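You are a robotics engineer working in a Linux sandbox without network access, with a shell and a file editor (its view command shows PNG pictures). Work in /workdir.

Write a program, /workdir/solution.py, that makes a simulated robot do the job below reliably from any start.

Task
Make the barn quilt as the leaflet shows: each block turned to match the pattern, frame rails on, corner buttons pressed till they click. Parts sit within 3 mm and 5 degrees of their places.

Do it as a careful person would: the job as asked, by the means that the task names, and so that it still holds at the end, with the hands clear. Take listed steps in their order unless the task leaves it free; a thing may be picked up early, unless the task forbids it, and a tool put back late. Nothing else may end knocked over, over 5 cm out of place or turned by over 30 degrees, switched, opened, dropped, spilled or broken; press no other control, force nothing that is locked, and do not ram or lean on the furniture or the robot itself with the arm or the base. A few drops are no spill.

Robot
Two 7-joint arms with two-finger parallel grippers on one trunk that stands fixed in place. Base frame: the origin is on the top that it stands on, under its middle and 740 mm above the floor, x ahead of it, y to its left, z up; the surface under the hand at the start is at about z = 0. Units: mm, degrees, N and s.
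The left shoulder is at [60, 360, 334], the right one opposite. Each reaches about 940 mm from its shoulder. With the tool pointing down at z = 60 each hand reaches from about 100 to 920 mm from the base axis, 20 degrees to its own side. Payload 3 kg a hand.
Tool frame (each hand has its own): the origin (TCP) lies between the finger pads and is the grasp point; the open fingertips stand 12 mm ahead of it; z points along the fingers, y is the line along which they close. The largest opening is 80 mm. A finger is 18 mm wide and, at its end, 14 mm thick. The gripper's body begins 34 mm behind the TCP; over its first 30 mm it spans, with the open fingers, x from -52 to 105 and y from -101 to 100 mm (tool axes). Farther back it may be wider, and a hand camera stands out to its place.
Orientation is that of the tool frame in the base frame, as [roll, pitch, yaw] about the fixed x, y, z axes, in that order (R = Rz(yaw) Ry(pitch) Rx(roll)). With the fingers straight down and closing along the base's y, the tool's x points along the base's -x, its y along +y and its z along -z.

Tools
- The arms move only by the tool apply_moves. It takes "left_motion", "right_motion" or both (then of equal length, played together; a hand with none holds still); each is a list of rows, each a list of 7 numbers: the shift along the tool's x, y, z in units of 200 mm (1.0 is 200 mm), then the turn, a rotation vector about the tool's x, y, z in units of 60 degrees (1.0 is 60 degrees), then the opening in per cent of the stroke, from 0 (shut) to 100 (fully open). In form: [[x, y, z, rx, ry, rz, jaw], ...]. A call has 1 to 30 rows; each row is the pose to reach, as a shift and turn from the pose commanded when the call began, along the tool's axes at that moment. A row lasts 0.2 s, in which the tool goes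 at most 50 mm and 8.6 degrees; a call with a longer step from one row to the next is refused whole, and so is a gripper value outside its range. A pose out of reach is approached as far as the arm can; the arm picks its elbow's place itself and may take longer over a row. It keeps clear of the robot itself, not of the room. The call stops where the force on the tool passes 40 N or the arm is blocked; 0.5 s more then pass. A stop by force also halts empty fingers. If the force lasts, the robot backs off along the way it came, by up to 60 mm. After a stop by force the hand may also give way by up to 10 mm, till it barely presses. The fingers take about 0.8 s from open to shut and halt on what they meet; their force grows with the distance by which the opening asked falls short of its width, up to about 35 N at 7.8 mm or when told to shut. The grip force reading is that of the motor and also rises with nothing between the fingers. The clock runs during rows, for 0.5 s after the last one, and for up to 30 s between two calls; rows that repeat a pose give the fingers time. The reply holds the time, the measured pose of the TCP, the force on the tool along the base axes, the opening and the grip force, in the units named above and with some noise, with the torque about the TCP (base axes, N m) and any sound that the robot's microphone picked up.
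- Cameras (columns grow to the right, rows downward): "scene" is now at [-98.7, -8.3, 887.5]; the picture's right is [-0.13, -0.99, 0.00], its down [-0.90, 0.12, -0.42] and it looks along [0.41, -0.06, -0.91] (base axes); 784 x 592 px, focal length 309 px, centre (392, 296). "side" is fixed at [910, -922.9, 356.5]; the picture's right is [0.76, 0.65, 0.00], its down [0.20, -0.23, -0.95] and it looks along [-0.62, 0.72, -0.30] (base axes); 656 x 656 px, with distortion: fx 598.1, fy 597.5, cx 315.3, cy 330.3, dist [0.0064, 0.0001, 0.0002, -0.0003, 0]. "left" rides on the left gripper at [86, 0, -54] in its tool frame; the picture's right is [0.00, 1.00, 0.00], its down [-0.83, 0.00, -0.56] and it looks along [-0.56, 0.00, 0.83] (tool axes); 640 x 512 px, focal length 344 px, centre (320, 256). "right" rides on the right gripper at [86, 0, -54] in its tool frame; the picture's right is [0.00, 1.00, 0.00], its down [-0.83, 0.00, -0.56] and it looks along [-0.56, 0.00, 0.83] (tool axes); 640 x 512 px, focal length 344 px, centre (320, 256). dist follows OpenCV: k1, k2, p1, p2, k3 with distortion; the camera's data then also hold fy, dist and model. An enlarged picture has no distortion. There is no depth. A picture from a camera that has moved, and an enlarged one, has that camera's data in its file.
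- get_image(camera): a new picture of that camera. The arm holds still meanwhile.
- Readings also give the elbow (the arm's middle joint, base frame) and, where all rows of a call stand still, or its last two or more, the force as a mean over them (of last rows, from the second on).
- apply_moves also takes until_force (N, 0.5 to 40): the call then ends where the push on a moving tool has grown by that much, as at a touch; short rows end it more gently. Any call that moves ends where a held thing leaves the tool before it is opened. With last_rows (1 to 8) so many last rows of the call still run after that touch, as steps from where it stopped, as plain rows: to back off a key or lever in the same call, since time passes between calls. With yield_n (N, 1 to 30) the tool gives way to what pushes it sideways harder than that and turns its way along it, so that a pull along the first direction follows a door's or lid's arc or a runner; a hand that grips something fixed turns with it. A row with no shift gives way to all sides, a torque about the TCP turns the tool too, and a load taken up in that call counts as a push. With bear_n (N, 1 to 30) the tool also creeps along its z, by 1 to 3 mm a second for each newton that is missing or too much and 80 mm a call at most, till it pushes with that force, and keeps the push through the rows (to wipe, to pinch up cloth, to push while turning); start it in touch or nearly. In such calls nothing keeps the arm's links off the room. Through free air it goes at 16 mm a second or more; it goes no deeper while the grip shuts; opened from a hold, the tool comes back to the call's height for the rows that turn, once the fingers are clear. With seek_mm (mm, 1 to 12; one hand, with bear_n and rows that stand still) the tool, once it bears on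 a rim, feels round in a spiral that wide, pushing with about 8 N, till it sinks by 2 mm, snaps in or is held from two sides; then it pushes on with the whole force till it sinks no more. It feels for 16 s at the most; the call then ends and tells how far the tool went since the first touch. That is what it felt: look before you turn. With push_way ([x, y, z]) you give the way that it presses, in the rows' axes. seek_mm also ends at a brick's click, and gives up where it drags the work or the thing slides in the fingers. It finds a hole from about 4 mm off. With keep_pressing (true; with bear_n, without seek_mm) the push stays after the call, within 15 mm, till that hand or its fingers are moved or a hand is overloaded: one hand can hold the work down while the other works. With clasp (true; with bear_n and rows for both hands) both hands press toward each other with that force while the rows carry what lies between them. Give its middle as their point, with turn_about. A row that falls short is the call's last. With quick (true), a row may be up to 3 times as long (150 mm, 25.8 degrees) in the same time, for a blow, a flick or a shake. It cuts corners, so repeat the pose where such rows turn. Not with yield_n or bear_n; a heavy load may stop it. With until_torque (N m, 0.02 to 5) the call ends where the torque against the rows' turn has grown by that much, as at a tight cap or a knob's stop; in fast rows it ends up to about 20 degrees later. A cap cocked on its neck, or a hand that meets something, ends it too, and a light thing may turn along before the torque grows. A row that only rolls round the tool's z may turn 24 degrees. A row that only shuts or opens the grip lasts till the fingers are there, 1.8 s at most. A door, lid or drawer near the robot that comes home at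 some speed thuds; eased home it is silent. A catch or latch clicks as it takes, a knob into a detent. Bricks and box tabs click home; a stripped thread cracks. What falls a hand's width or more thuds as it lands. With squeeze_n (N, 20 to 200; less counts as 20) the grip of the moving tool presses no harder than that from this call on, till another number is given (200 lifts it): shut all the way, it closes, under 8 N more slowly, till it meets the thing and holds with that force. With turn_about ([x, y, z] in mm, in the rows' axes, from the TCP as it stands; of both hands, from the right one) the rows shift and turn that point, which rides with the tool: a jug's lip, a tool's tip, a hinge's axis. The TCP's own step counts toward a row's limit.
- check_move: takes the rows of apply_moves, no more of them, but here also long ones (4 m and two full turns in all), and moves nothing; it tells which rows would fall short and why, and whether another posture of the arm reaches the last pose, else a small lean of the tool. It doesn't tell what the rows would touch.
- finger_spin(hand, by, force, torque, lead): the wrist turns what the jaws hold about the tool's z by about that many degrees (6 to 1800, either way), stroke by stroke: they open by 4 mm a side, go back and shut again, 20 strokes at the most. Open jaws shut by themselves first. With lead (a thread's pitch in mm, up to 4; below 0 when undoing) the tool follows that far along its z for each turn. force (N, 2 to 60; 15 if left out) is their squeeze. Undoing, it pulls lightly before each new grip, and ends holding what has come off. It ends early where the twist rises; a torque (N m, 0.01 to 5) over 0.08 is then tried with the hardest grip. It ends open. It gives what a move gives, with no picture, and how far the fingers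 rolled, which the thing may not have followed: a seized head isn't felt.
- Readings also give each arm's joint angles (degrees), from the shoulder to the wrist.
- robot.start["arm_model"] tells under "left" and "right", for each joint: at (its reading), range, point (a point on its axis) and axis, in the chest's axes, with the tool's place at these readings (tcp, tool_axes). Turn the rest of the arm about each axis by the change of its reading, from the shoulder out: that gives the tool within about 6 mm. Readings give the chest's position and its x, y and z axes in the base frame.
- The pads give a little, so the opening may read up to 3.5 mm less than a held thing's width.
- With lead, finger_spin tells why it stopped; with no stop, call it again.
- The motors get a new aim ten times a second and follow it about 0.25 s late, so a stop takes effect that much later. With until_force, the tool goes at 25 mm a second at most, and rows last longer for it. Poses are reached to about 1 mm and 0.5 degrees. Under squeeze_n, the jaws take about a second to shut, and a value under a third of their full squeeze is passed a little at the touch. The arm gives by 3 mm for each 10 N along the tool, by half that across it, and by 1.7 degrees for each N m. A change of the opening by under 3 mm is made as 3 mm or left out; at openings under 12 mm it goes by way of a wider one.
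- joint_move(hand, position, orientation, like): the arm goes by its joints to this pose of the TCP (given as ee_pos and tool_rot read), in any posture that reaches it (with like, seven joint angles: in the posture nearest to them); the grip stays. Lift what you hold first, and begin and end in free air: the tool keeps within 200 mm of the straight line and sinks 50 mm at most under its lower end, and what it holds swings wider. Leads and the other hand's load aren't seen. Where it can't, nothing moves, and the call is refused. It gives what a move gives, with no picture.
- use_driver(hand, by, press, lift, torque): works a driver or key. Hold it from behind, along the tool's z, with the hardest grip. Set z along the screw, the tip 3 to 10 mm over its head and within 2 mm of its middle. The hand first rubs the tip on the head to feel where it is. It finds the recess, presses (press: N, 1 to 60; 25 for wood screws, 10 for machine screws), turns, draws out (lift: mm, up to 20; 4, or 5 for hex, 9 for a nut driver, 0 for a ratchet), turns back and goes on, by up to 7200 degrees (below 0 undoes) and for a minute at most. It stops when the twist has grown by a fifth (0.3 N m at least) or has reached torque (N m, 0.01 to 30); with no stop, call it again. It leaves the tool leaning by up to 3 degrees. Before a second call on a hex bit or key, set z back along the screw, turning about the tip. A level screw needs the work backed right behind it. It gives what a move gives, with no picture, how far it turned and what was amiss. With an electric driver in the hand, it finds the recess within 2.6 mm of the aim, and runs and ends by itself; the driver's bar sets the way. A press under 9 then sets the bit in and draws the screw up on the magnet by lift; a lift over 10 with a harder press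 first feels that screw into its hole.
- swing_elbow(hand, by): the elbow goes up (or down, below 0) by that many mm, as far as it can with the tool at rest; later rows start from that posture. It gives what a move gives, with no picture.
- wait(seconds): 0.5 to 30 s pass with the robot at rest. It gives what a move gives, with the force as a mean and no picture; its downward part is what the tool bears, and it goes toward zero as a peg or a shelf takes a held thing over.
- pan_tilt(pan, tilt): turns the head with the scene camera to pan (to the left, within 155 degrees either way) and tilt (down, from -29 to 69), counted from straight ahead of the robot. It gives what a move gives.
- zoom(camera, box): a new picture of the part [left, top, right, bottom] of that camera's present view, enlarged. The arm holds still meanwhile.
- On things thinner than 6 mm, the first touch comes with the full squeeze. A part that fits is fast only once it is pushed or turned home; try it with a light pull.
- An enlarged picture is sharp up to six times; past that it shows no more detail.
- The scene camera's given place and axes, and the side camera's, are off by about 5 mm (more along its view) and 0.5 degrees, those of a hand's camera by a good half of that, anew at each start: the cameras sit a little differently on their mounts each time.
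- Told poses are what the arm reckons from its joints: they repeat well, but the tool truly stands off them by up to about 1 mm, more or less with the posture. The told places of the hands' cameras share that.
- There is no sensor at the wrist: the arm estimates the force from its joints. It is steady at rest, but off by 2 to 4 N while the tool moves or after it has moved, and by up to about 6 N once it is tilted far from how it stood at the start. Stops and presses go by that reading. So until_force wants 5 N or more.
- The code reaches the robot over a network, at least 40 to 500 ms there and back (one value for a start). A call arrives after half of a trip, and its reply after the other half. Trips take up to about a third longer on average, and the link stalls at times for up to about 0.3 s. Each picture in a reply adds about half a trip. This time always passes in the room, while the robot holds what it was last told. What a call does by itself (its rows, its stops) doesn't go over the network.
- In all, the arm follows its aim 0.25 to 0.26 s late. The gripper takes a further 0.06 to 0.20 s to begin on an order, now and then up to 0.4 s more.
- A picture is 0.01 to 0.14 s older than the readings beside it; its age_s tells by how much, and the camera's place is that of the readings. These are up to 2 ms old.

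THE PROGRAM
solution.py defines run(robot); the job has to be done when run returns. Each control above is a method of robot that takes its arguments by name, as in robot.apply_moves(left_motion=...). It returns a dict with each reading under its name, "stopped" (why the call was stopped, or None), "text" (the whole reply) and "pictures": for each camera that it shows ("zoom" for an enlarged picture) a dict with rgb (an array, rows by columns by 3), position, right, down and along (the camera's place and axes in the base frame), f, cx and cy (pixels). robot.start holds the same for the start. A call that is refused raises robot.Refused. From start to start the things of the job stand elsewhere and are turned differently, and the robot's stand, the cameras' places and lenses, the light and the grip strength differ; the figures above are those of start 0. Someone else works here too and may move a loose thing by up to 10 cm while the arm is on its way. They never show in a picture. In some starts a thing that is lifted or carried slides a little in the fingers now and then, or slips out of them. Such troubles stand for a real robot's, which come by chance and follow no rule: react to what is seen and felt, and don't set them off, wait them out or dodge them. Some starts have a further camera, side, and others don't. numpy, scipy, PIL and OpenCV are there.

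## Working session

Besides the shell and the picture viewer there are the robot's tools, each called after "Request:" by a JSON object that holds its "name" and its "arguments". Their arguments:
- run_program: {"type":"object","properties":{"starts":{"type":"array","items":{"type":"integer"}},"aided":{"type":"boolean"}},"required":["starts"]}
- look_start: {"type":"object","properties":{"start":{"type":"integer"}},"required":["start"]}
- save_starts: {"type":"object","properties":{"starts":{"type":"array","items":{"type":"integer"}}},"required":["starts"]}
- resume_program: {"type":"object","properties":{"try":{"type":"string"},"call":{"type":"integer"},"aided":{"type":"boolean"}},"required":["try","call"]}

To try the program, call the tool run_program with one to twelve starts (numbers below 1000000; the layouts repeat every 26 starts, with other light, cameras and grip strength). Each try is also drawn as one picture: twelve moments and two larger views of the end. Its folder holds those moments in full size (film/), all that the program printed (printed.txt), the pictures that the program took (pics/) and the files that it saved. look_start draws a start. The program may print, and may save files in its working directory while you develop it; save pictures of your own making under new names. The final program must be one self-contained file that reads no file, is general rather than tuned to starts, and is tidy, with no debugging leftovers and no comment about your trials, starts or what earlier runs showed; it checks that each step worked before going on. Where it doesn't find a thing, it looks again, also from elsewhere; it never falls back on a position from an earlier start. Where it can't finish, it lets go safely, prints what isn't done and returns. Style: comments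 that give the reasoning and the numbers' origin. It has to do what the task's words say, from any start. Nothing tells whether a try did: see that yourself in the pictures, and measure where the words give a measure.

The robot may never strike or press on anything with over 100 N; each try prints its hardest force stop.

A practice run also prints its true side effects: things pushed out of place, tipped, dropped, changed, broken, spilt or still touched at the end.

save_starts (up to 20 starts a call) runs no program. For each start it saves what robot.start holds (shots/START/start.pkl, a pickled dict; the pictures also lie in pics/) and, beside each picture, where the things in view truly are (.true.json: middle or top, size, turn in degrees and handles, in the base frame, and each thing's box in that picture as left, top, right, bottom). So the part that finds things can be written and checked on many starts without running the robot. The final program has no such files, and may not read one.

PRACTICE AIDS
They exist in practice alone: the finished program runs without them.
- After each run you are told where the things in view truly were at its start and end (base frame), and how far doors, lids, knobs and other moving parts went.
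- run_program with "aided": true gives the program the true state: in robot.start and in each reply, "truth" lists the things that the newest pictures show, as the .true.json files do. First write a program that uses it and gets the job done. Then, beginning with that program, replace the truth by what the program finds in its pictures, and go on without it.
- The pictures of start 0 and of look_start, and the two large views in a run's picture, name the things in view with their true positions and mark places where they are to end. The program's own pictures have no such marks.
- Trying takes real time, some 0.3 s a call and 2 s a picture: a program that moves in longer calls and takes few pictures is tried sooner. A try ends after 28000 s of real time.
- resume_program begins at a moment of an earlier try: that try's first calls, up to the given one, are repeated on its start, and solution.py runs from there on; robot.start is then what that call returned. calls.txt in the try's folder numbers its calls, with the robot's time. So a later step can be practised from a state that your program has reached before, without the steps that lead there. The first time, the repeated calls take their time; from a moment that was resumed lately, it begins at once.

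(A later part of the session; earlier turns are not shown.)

View /workdir/runs/014_start39/film.png

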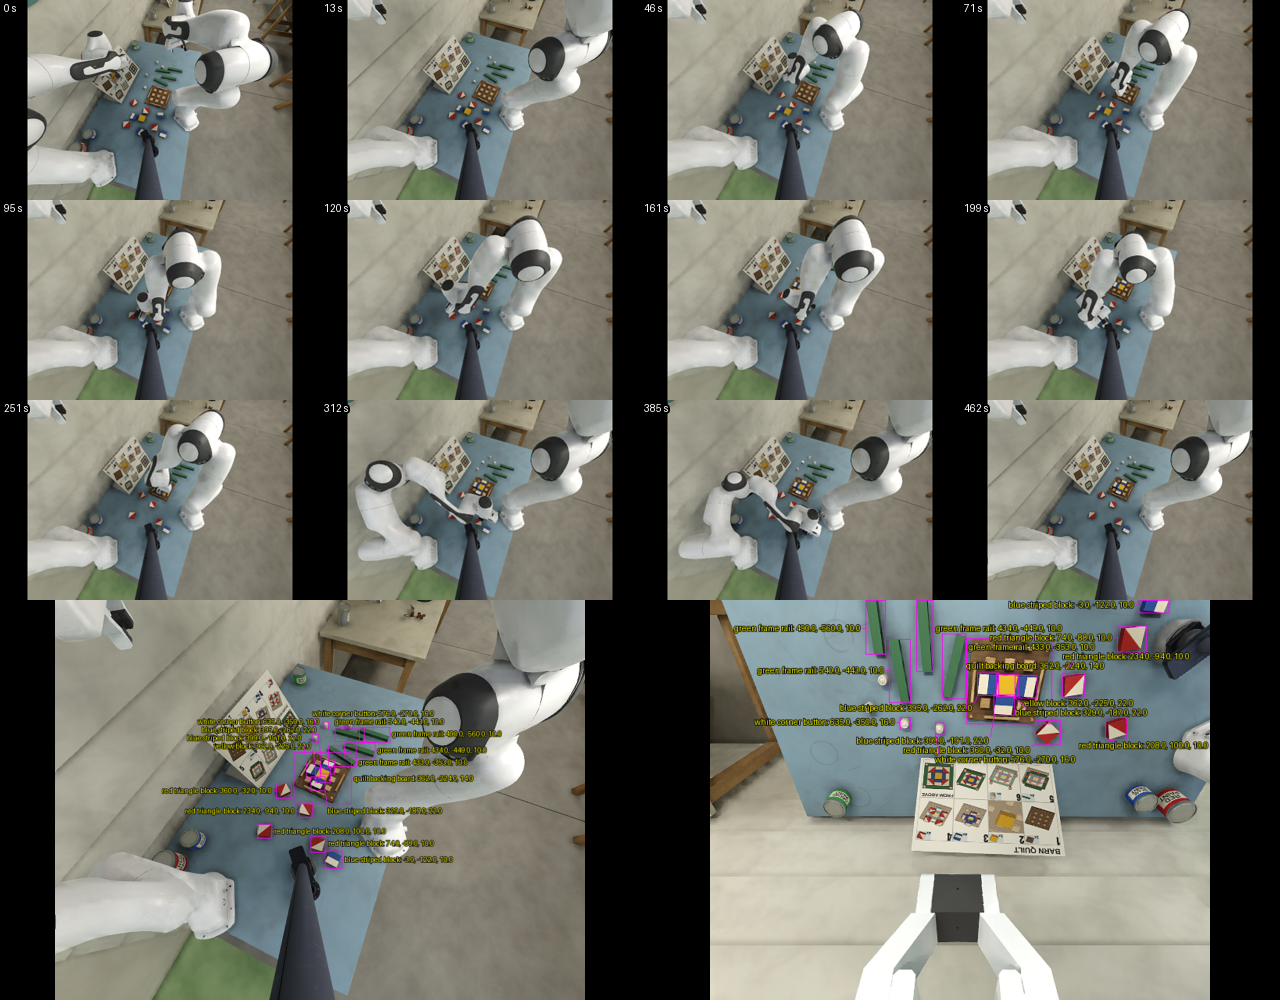

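```bash
cd /workdir; cat dev/load.py; cat > /tmp/a1.py <<'E'
exec(open('/workdir/dev/real.py').read())
np.set_printoptions(suppress=True,precision=1,linewidth=200,legacy='1.25')
R=Run('014_start39');job=load_snap('014_start39',248)
room=job.map.room
def poled(p): 
    return np.hypot(p[...,1],(p-POLE_FOOT)@np.cross(POLE_AXIS,[0,1,0]))
def rep(tag,h,q):
    b=ball_centres(link_frames(h,q));d=poled(b)-BALL_RADIUS
    k=d.argmin();m=job.motion(h)
    print(tag,np.int32(q),'pole gap',int(d[k]),'link',BALL_LINK[k],np.int32(b[k]),[ (l,int(d[BALL_LINK==l].min())) for l in (5,6,7,8)],why(m,q,EMPTY_FINGERS))
for i in range(198,335):
    n,kw,r=R.L[i]
    if n=='joint_move':
        q=np.array(kw['like'])*SIGNS[kw['hand']]+ZEROS[kw['hand']]
        rep(f'{i} '+('REF' if isinstance(r,str) else 'ok '),kw['hand'],q)
    elif n=='apply_moves':
        rep(f'{i} app','left',np.array(r['left_joint angles'])*SIGNS['left']+ZEROS['left'])
    if i>280:break
E
python /tmp/a1.py | cut -c1-230
```

```text
import glob,pickle,json,time,sys
_src=''.join(open(f).read() for f in sorted(glob.glob('/workdir/src/[a-z]_*.py')))
open('/workdir/dev/_all.py','w').write(_src)
exec(compile(_src,'/workdir/dev/_all.py','exec'))
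np.set_printoptions(suppress=True,precision=2,linewidth=180)
PAL=np.array([(200,160,120),(255,255,255),(40,90,150),(0,220,240),(0,0,220),(220,40,0),(0,160,0),(40,40,40)],np.uint8)
def postures(r): return {h:np.array(r[h+'_joint angles'])*SIGNS[h]+ZEROS[h] for h in SIGNS}
def canvas(v,labels=False):
    im=v.rgb[:,:,::-1].astype(np.uint8).copy()
    if labels: return PAL[v.labels]
    im[v.labels==UNSEEN]//=2;return im
def draw(im,v,P,col=(255,0,255)):
    l=v.local(P);l=l[l[:,2]>10]
    if len(l)>2: cv2.polylines(im,[cv2.convexHull(np.int32(v.pixels(l)*8))],True,col,1,shift=3)
def sheet(ims,cols,out='/workdir/dev/a.png',sc=1):
    ims=[cv2.resize(a,None,fx=sc,fy=sc,interpolation=cv2.INTER_AREA) for a in ims]
    H=max(a.shape[0] for a in ims);W=max(a.shape[1] for a in ims)
    ims=[cv2.copyMakeBorder(a,0,H-a.shape[0],0,W-a.shape[1],0) for a in ims]
    while len(ims)%cols: ims.append(ims[0]*0)
    cv2.imwrite(out,np.vstack([np.hstack(ims[k:k+cols]) for k in range(0,len(ims),cols)]))
198 REF [ -42   20  -52 -138   30  147   65] pole gap 34 link 6 [ 30 -41 327] [(5, 85), (6, 34), (7, 79), (8, 71)] {'room': (0, [30, -41, 327])}
199 ok  [ -51   23  -27 -125   17  147   97] pole gap 171 link 6 [156 -98 327] [(5, 185), (6, 171), (7, 224), (8, 205)] {}
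200 REF [ -42   20  -52 -138   30  147   65] pole gap 34 link 6 [ 30 -41 327] [(5, 85), (6, 34), (7, 79), (8, 71)] {'room': (0, [30, -41, 327])}
201 ok  [ -45   21  -40 -131   24  147   80] pole gap 102 link 6 [ 90 -75 326] [(5, 152), (6, 102), (7, 148), (8, 130)] {'other': (2, [77, -163, 319])}
202 REF [ -42   20  -52 -138   30  147   65] pole gap 34 link 6 [ 30 -41 327] [(5, 85), (6, 34), (7, 79), (8, 71)] {'room': (0, [30, -41, 327])}
203 ok  [ -40   25  -44 -136   37  150   68] pole gap 89 link 6 [ 94 -48 292] [(5, 141), (6, 89), (7, 112), (8, 94)] {}
206 REF [ -50   29  -44 -128   36  144   61] pole gap 65 link 6 [ 28 -92 307] [(5, 114), (6, 65), (7, 126), (8, 106)] {'keepr': (0, [50, -240, 162])}
207 REF [ -45   27  -44 -132   37  147   64] pole gap 74 link 6 [ 63 -72 299] [(5, 126), (6, 74), (7, 116), (8, 104)] {}
208 REF [ -42   27  -44 -134   37  148   66] pole gap 82 link 6 [ 79 -61 295] [(5, 133), (6, 82), (7, 114), (8, 98)] {}
209 ok  [ -41   14  -44 -135   36  144   67] pole gap 94 link 6 [ 86 -56 354] [(5, 146), (6, 94), (7, 131), (8, 121)] {}
210 REF [ -50   29  -44 -128   36  144   61] pole gap 65 link 6 [ 28 -92 307] [(5, 114), (6, 65), (7, 126), (8, 106)] {'keepr': (0, [50, -240, 162])}
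211 REF [ -45   22  -46 -131   37  144   64] pole gap 78 link 6 [ 60 -76 333] [(5, 130), (6, 78), (7, 126), (8, 116)] {}
212 ok  [ -42   18  -46 -133   37  144   65] pole gap 86 link 6 [ 74 -67 345] [(5, 138), (6, 86), (7, 128), (8, 118)] {}
213 REF [ -45   22  -46 -131   37  144   64] pole gap 78 link 6 [ 60 -76 333] [(5, 130), (6, 78), (7, 126), (8, 116)] {}
214 ok  [ -39    9  -34 -140   28  150   63] pole gap 162 link 6 [167 -18 349] [(5, 198), (6, 162), (7, 189), (8, 177)] {}
215 REF [ -50   29  -44 -128   36  144   61] pole gap 65 link 6 [ 28 -92 307] [(5, 114), (6, 65), (7, 126), (8, 106)] {'keepr': (0, [50, -240, 162])}
216 ok  [ -44   19  -40 -134   32  147   62] pole gap 107 link 6 [102 -62 327] [(5, 159), (6, 107), (7, 142), (8, 129)] {}
217 REF [ -50   29  -44 -128   36  144   61] pole gap 65 link 6 [ 28 -92 307] [(5, 114), (6, 65), (7, 126), (8, 106)] {'keepr': (0, [50, -240, 162])}
218 ok  [ -47   24  -42 -131   34  145   61] pole gap 83 link 6 [ 66 -78 316] [(5, 134), (6, 83), (7, 129), (8, 119)] {'other': (4, [35, -161, 351])}
219 REF [ -50   29  -44 -128   36  144   61] pole gap 65 link 6 [ 28 -92 307] [(5, 114), (6, 65), (7, 126), (8, 106)] {'keepr': (0, [50, -240, 162])}
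220 ok  [ -38   26  -42 -134   37  149   62] pole gap 123 link 6 [129 -53 292] [(5, 174), (6, 123), (7, 143), (8, 124)] {}
221 ok  [ -40   25  -44 -136   37  150   68] pole gap 89 link 6 [ 94 -47 292] [(5, 140), (6, 89), (7, 112), (8, 93)] {}
224 app [ -39   26  -45 -136   38  149   67] pole gap 91 link 6 [ 96 -49 292] [(5, 142), (6, 91), (7, 113), (8, 94)] {}
225 app [ -22   56  -67 -132   75  126   40] pole gap 70 link 6 [ 41 -90 270] [(5, 126), (6, 70), (7, 82), (8, 74)] {}
226 app [ -11   54  -73 -133   71  124   51] pole gap 103 link 8 [  58 -100  156] [(5, 182), (6, 123), (7, 123), (8, 103)] {}
227 app [ -11   54  -73 -133   71  124   51] pole gap 102 link 8 [  57 -100  156] [(5, 181), (6, 123), (7, 122), (8, 102)] {}
228 REF [ -34   27  -58 -133   22  137   73] pole gap 64 link 6 [ 46 -69 335] [(5, 111), (6, 64), (7, 102), (8, 82)] {}
229 ok  [ -22   40  -66 -133   46  130   62] pole gap 76 link 8 [ 13 -91 163] [(5, 144), (6, 94), (7, 102), (8, 76)] {}
230 REF [ -34   27  -58 -133   22  137   73] pole gap 64 link 6 [ 46 -69 335] [(5, 111), (6, 64), (7, 102), (8, 82)] {}
231 REF [ -28   34  -62 -133   34  133   67] pole gap 75 link 8 [ -4 -94 174] [(5, 128), (6, 78), (7, 100), (8, 75)] {}
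232 ok  [ -17   28  -64 -133   32  133   68] pole gap 128 link 8 [  84 -105  199] [(5, 194), (6, 144), (7, 157), (8, 128)] {}
233 REF [ -34   27  -58 -133   22  137   73] pole gap 64 link 6 [ 46 -69 335] [(5, 111), (6, 64), (7, 102), (8, 82)] {}
234 ok  [ -25   28  -61 -133   27  135   71] pole gap 98 link 8 [  31 -106  195] [(5, 153), (6, 103), (7, 126), (8, 98)] {}
235 REF [ -34   27  -58 -133   22  137   73] pole gap 64 link 6 [ 46 -69 335] [(5, 111), (6, 64), (7, 102), (8, 82)] {}
236 ok  [ -29   27  -60 -133   25  136   71] pole gap 83 link 6 [ 70 -68 338] [(5, 132), (6, 83), (7, 112), (8, 87)] {}
237 REF [ -34   27  -58 -133   22  137   73] pole gap 64 link 6 [ 46 -69 335] [(5, 111), (6, 64), (7, 102), (8, 82)] {}
238 ok  [ -33   31  -52 -132   27  139   77] pole gap 98 link 8 [  41 -104  156] [(5, 155), (6, 107), (7, 128), (8, 98)] {'other': (4, [91, -162, 323])}
241 app [ -33   31  -52 -132   27  138   77] pole gap 98 link 8 [  40 -105  156] [(5, 156), (6, 107), (7, 128), (8, 98)] {'other': (3, [91, -162, 324])}
242 app [ -20   69  -71 -128   70  117   45] pole gap 63 link 8 [ 51 -75 112] [(5, 132), (6, 83), (7, 89), (8, 63)] {}
246 app [ -17   87  -74 -126   85  104   42] pole gap 63 link 8 [ 53 -76  82] [(5, 134), (6, 86), (7, 89), (8, 63)] {}
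247 app [ -17   87  -74 -126   85  104   42] pole gap 62 link 8 [ 52 -76  82] [(5, 133), (6, 85), (7, 89), (8, 62)] {}
248 app [   8   78  -78 -136   77  106   40] pole gap 114 link 8 [112 -55 140] [(5, 238), (6, 172), (7, 148), (8, 114)] {'room': (-50, [390, 336, 328])}
249 app [ -16   80  -79 -128   77  105   42] pole gap 66 link 8 [ 50 -76 133] [(5, 137), (6, 89), (7, 90), (8, 66)] {}
252 app [ -16   81  -76 -128   78  106   42] pole gap 64 link 8 [ 50 -76 116] [(5, 137), (6, 88), (7, 90), (8, 64)] {}
253 app [ -17   84  -73 -126   82  107   43] pole gap 61 link 8 [ 51 -76  82] [(5, 133), (6, 84), (7, 89), (8, 61)] {}
254 app [ -17   84  -73 -126   82  107   43] pole gap 62 link 8 [ 51 -76  82] [(5, 133), (6, 85), (7, 89), (8, 62)] {}
255 app [ -17   79  -75 -128   77  108   43] pole gap 65 link 8 [ 51 -76 112] [(5, 136), (6, 88), (7, 90), (8, 65)] {}
256 app [  -9   77  -79 -127   73  105   52] pole gap 97 link 8 [  41 -104  156] [(5, 192), (6, 141), (7, 128), (8, 97)] {'other': (4, [92, -162, 323])}
257 app [  -9   77  -79 -127   72  104   52] pole gap 97 link 8 [  40 -104  155] [(5, 192), (6, 141), (7, 128), (8, 97)] {'other': (3, [92, -163, 322])}
258 ok  [  -7   45  -65 -131   31  120   71] pole gap 130 link 8 [123 -63 159] [(5, 244), (6, 200), (7, 174), (8, 130)] {}
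259 ok  [ -33   31  -52 -132   27  139   77] pole gap 97 link 8 [  41 -104  156] [(5, 155), (6, 106), (7, 128), (8, 97)] {'other': (3, [91, -162, 323])}
262 app [ -33   31  -52 -132   27  138   77] pole gap 97 link 8 [  40 -104  156] [(5, 155), (6, 106), (7, 128), (8, 97)] {'other': (3, [90, -163, 323])}
263 app [ -20   69  -71 -128   71  117   45] pole gap 64 link 8 [ 51 -76 112] [(5, 132), (6, 83), (7, 89), (8, 64)] {}
267 app [ -17   88  -75 -126   85  103   42] pole gap 62 link 8 [ 51 -76  82] [(5, 133), (6, 85), (7, 89), (8, 62)] {}
268 app [ -16   88  -75 -126   85  103   42] pole gap 62 link 8 [ 51 -76  83] [(5, 133), (6, 85), (7, 89), (8, 62)] {}
269 app [   6   70  -75 -130   70  114   45] pole gap 175 link 8 [166 -86 142] [(5, 286), (6, 233), (7, 210), (8, 175)] {'room': (-44, [388, 331, 368])}
270 app [ -18   72  -76 -129   71  112   44] pole gap 66 link 8 [ 50 -76 133] [(5, 136), (6, 87), (7, 90), (8, 66)] {}
273 app [ -19   73  -73 -128   73  113   44] pole gap 64 link 8 [ 50 -76 117] [(5, 133), (6, 85), (7, 89), (8, 64)] {}
274 app [ -17   86  -74 -126   84  105   42] pole gap 61 link 8 [ 51 -75  82] [(5, 133), (6, 84), (7, 89), (8, 61)] {}
275 app [ -17   86  -74 -126   84  105   42] pole gap 62 link 8 [ 52 -76  83] [(5, 134), (6, 86), (7, 90), (8, 62)] {}
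276 app [ -17   81  -76 -128   78  106   43] pole gap 63 link 8 [ 50 -75 112] [(5, 136), (6, 87), (7, 89), (8, 63)] {}
277 app [  -9   79  -80 -127   74  103   51] pole gap 98 link 8 [  41 -104  156] [(5, 193), (6, 142), (7, 129), (8, 98)] {'other': (3, [92, -163, 323])}
278 app [  -9   79  -80 -127   74  103   51] pole gap 97 link 8 [  40 -104  156] [(5, 192), (6, 141), (7, 128), (8, 97)] {'other': (3, [91, -163, 323])}
279 ok  [ -14   48  -70 -128   75  102   24] pole gap 143 link 6 [ 117 -113  300] [(5, 200), (6, 143), (7, 157), (8, 150)] {}
280 ok  [ -20   18  -59 -129   76  101   -1] pole gap 168 link 6 [ 143 -103  361] [(5, 210), (6, 168), (7, 223), (8, 222)] {}
281 REF [ -55   21  -44 -130   32  128  -29] pole gap 39 link 6 [ -6 -79 343] [(5, 83), (6, 39), (7, 97), (8, 58)] {}
```

```bash
cd /workdir; python dev/calls.py 014_start40 140-215 | cut -c1-200 | grep -v get_image
```

```text
141 joint l [ -61   23    0 -116    0  150  133] 207.9 [361.0, -196.1, 161.4] [179  -9 -60] [ -57   23   -4 -116    3  149  131] w 30.2 F [0.0, 0.2, -2.8] 
144 joint_move REFUSED it found no way there; nothing moved
145 joint l [ -44   26  -33 -126   12  145    3] 213.7 [156.3, -177.4, 100.5] [-173    4   46] [ -43   26  -33 -126   12  145    3] w 30.2 F [0.5, 1.6, 0.4] 
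146 joint_move REFUSED it found no way there; nothing moved
147 joint l [ -37   28  -48 -130   17  142  -60] 216.0 [64.0, -152.4, 103.2] [-169   -6   97] [ -37   28  -47 -130   16  143  -59] w 30.2 F [3.3, -0.6, -0.9] 
148 joint_move REFUSED it found no way there; nothing moved
149 joint l [ -29   34  -54 -132   25  140 -118] 220.7 [52.1, -130.4, 87.1] [180 -14 150] [ -31   33  -53 -132   24  141 -117] w 30.2 F [0.8, 0.9, 0.0] 
152 apply l 1 223.4 [52.1, -130.8, 87.5] [180 -14 150] [ -31   33  -53 -132   24  141 -117] w 69.2 F [0.9, 1.0, -0.2] 
153 apply l 2 225.1 [-16.3, -120.3, 52.4] [179 -15 149] [ -23   61  -66 -129   61  129 -146] w 69.2 F [2.7, 0.2, 1.6] 
156 check_move left hand would fall short: row 21, 26, 27, 28 (row 21: joint 7 at its end (1 is at the shoulder); short by 1.0 mm and 26.0 degrees; another posture of the arm reaches the last pose)
157 apply l 3 227.8 [52.3, -130.4, 87.9] [-179  -15  149] [ -13   59  -71 -128   56  123 -137] w 69.2 F [-1.1, 1.5, -0.1] 
158 apply l 1 229.0 [52.3, -130.4, 87.7] [-180  -15  149] [ -13   59  -71 -128   56  123 -137] w 30.2 F [-1.0, 1.5, 0.0] 
159 joint l [ -29   29  -58 -129    0  124  -90] 234.9 [12.2, -106.3, 139.1] [-176  -31  134] [ -30   28  -57 -129    0  124  -89] w 30.2 F [1.0, 0.8, -1.7] 
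160 joint l [ -72   17  -20 -130  -26  129  -87] 236.8 [-25.5, -114.3, 123.2] [179 -30 149] [ -70   18  -22 -130  -25  129  -87] w 30.2 F [1.4, 2.7, -1.0] 
163 apply l 1 239.5 [-25.5, -114.8, 123.1] [-179  -30  149] [ -70   18  -22 -130  -25  129  -87] w 69.2 F [1.5, 2.5, -0.4] 
164 apply l 2 240.5 [-24.8, -114.7, 53.7] [179 -29 149] [ -71   28  -21 -129  -24  137  -85] w 69.2 F [2.4, 1.6, 1.1] 
167 check_move left hand would fall short: row 26, 27, 28 (row 26: joint 7 at its end (1 is at the shoulder); short by 25.0 mm and 1.0 degrees; another posture of the arm reaches the last pose)
168 apply l 3 243.1 [-24.7, -114.0, 124.1] [179 -29 149] [ -69   17  -23 -130  -25  129  -88] w 69.2 F [1.1, 0.4, -1.2] 
169 apply l 1 244.4 [-24.7, -114.4, 123.6] [179 -29 149] [ -69   17  -22 -130  -25  129  -88] w 30.2 F [0.8, 0.6, -1.0] 
172 apply l 1 249.1 [-24.6, -114.3, 123.4] [179 -29 149] [ -69   17  -22 -130  -25  129  -88] w 69.2 F [0.8, 0.7, -1.0] 
173 apply l 2 250.1 [-26.8, -114.9, 53.8] [179 -30 149] [ -70   28  -22 -129  -24  137  -86] w 69.2 F [2.5, 1.1, 0.3] 
176 check_move every row is in reach
177 apply l 8 253.6 [-25.6, -114.8, 22.5] [-180  -30  149] [ -71   33  -21 -127  -23  140  -85] w 69.2 F [2.3, 1.4, 2.4] 
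178 apply l 1 255.1 [-25.3, -115.0, 22.6] [-180  -30  149] [ -71   33  -21 -127  -23  140  -85] w 48.8 F [2.4, 1.4, 2.1] 
179 apply l 22 260.1 [284.4, -65.3, 74.5] [-179  -29 -172] [ -47   23   -7 -129  -32  133  -80] w 48.8 F [1.0, -0.6, -0.3] 
180 apply l 22 265.1 [314.1, -48.4, 73.9] [179 -30  42] [ -56   22   -8 -131   46  133  -10] w 48.8 F [1.6, 0.1, -1.8] 
181 apply l 22 270.1 [384.3, -209.2, 73.5] [179 -30 -50] [-88  53  44 -94 106 206   1] w 48.8 F [0.1, 2.5, -2.0] 
182 apply l 2 271.1 [395.4, -241.0, 73.1] [-179  -29  -50] [-87  61  45 -79 116 212 -14] w 48.8 F [0.8, 2.1, -1.2] 
185 apply l 4 273.8 [396.3, -240.1, 56.8] [-179  -30  -51] [-84  60  41 -79 118 209 -13] w 48.8 F [-0.1, -0.1, -0.1] 
188 apply l 11 277.9 [395.7, -240.2, 41.6] [179 -30 -50] [-82  61  38 -79 117 206 -11] w 48.8 F [0.6, 1.0, -0.9] 
189 apply l 1 278.9 [395.6, -240.2, 41.6] [179 -30 -50] [-82  61  38 -79 117 206 -11] w 59.7 F [0.5, 1.0, -0.7] 
190 apply l 1 279.7 [395.7, -239.4, 59.3] [179 -30 -50] [-83  59  40 -80 118 208 -12] w 59.7 F [1.0, 1.9, -2.9] 
191 apply l 1 281.1 [395.7, -239.6, 59.3] [179 -30 -50] [-84  59  40 -80 118 208 -12] w 0.0 F [1.0, 1.9, -2.9] 
192 apply l 16 284.8 [395.5, -240.3, 47.3] [179 -30 -51] [-83  60  39 -79 117 207 -12] w 0.0 F [0.2, 1.6, -1.3] stopped in row 16 (left hand): the force on the tool changed by as much as was asked; th
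193 apply l 1 285.6 [396.0, -239.1, 59.0] [179 -30 -50] [-83  59  40 -80 118 208 -12] w 0.0 F [0.0, 1.6, -3.1] 
194 apply l 3 286.8 [395.9, -239.5, 129.1] [179 -30 -50] [-84  53  39 -77 132 212 -24] w 0.0 F [-0.3, 0.9, -1.8] 
197 joint l [-66  29  23 -77  84 147 -17] 291.7 [638.0, -225.4, 501.2] [102 -39  71] [-65  28  22 -78  85 147 -18] w 0.0 F [1.0, -1.4, -0.5] 
198 joint l [-48   4   7 -78  36  83 -11] 294.0 [564.6, 80.9, 606.5] [147 -17 114] [-50   4   8 -78  36  83 -11] w 0.0 F [0.3, -0.4, 0.1] 
199 joint l [-50 -18   0 -75   0  57   0] 295.8 [282.2, 95.5, 731.5] [179   0  84] [-49 -17   0 -74   0  56   0] w 0.0 F [2.9, 1.4, 0.1] 
200 joint r [  39  -13    0 -122    0  108   23] 297.9 [431.7, -51.8, 410.0] [-179    0 -118] [  39  -13    0 -122    0  108   23] w 0.0 F [0.2, -0.6, -0.1] 
201 joint r [  54   -9    0 -169    0  159   46] 300.0 [250.1, -96.1, 120.1] [ 180    0 -127] [  51   -9    2 -169    1  160   45] w 0.0 F [0.2, 0.0, -0.3] 
204 apply r 1 303.4 [250.1, -95.7, 120.4] [ 179    0 -127] [  51   -9    2 -169    1  159   45] w 69.2 F [0.2, 0.1, -0.1] 
205 apply r 2 304.3 [249.4, -97.1, 50.0] [ 179    0 -127] [  51    8    1 -167   -2  175   48] w 69.2 F [-0.7, -0.1, -0.8] 
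208 check_move every row is in reach
209 apply r 8 308.0 [250.1, -95.2, 20.6] [ 179    0 -127] [  53   16    0 -165   -3  181   49] w 69.2 F [0.2, 0.8, 0.3] 
210 apply r 1 309.6 [249.9, -95.1, 20.7] [-179    0 -127] [  55   16   -1 -165   -3  181   49] w 48.5 F [0.2, -0.8, 0.4] 
211 apply r 12 312.6 [372.1, -132.1, 69.5] [ 179    0 -140] [  38    9   -2 -157    1  166   40] w 48.5 F [-0.4, 0.3, 0.5] 
214 apply r 4 315.3 [372.3, -131.7, 56.5] [ 179    0 -140] [  38   12   -1 -157    2  169   40] w 48.5 F [1.6, 1.0, -0.4] 
```

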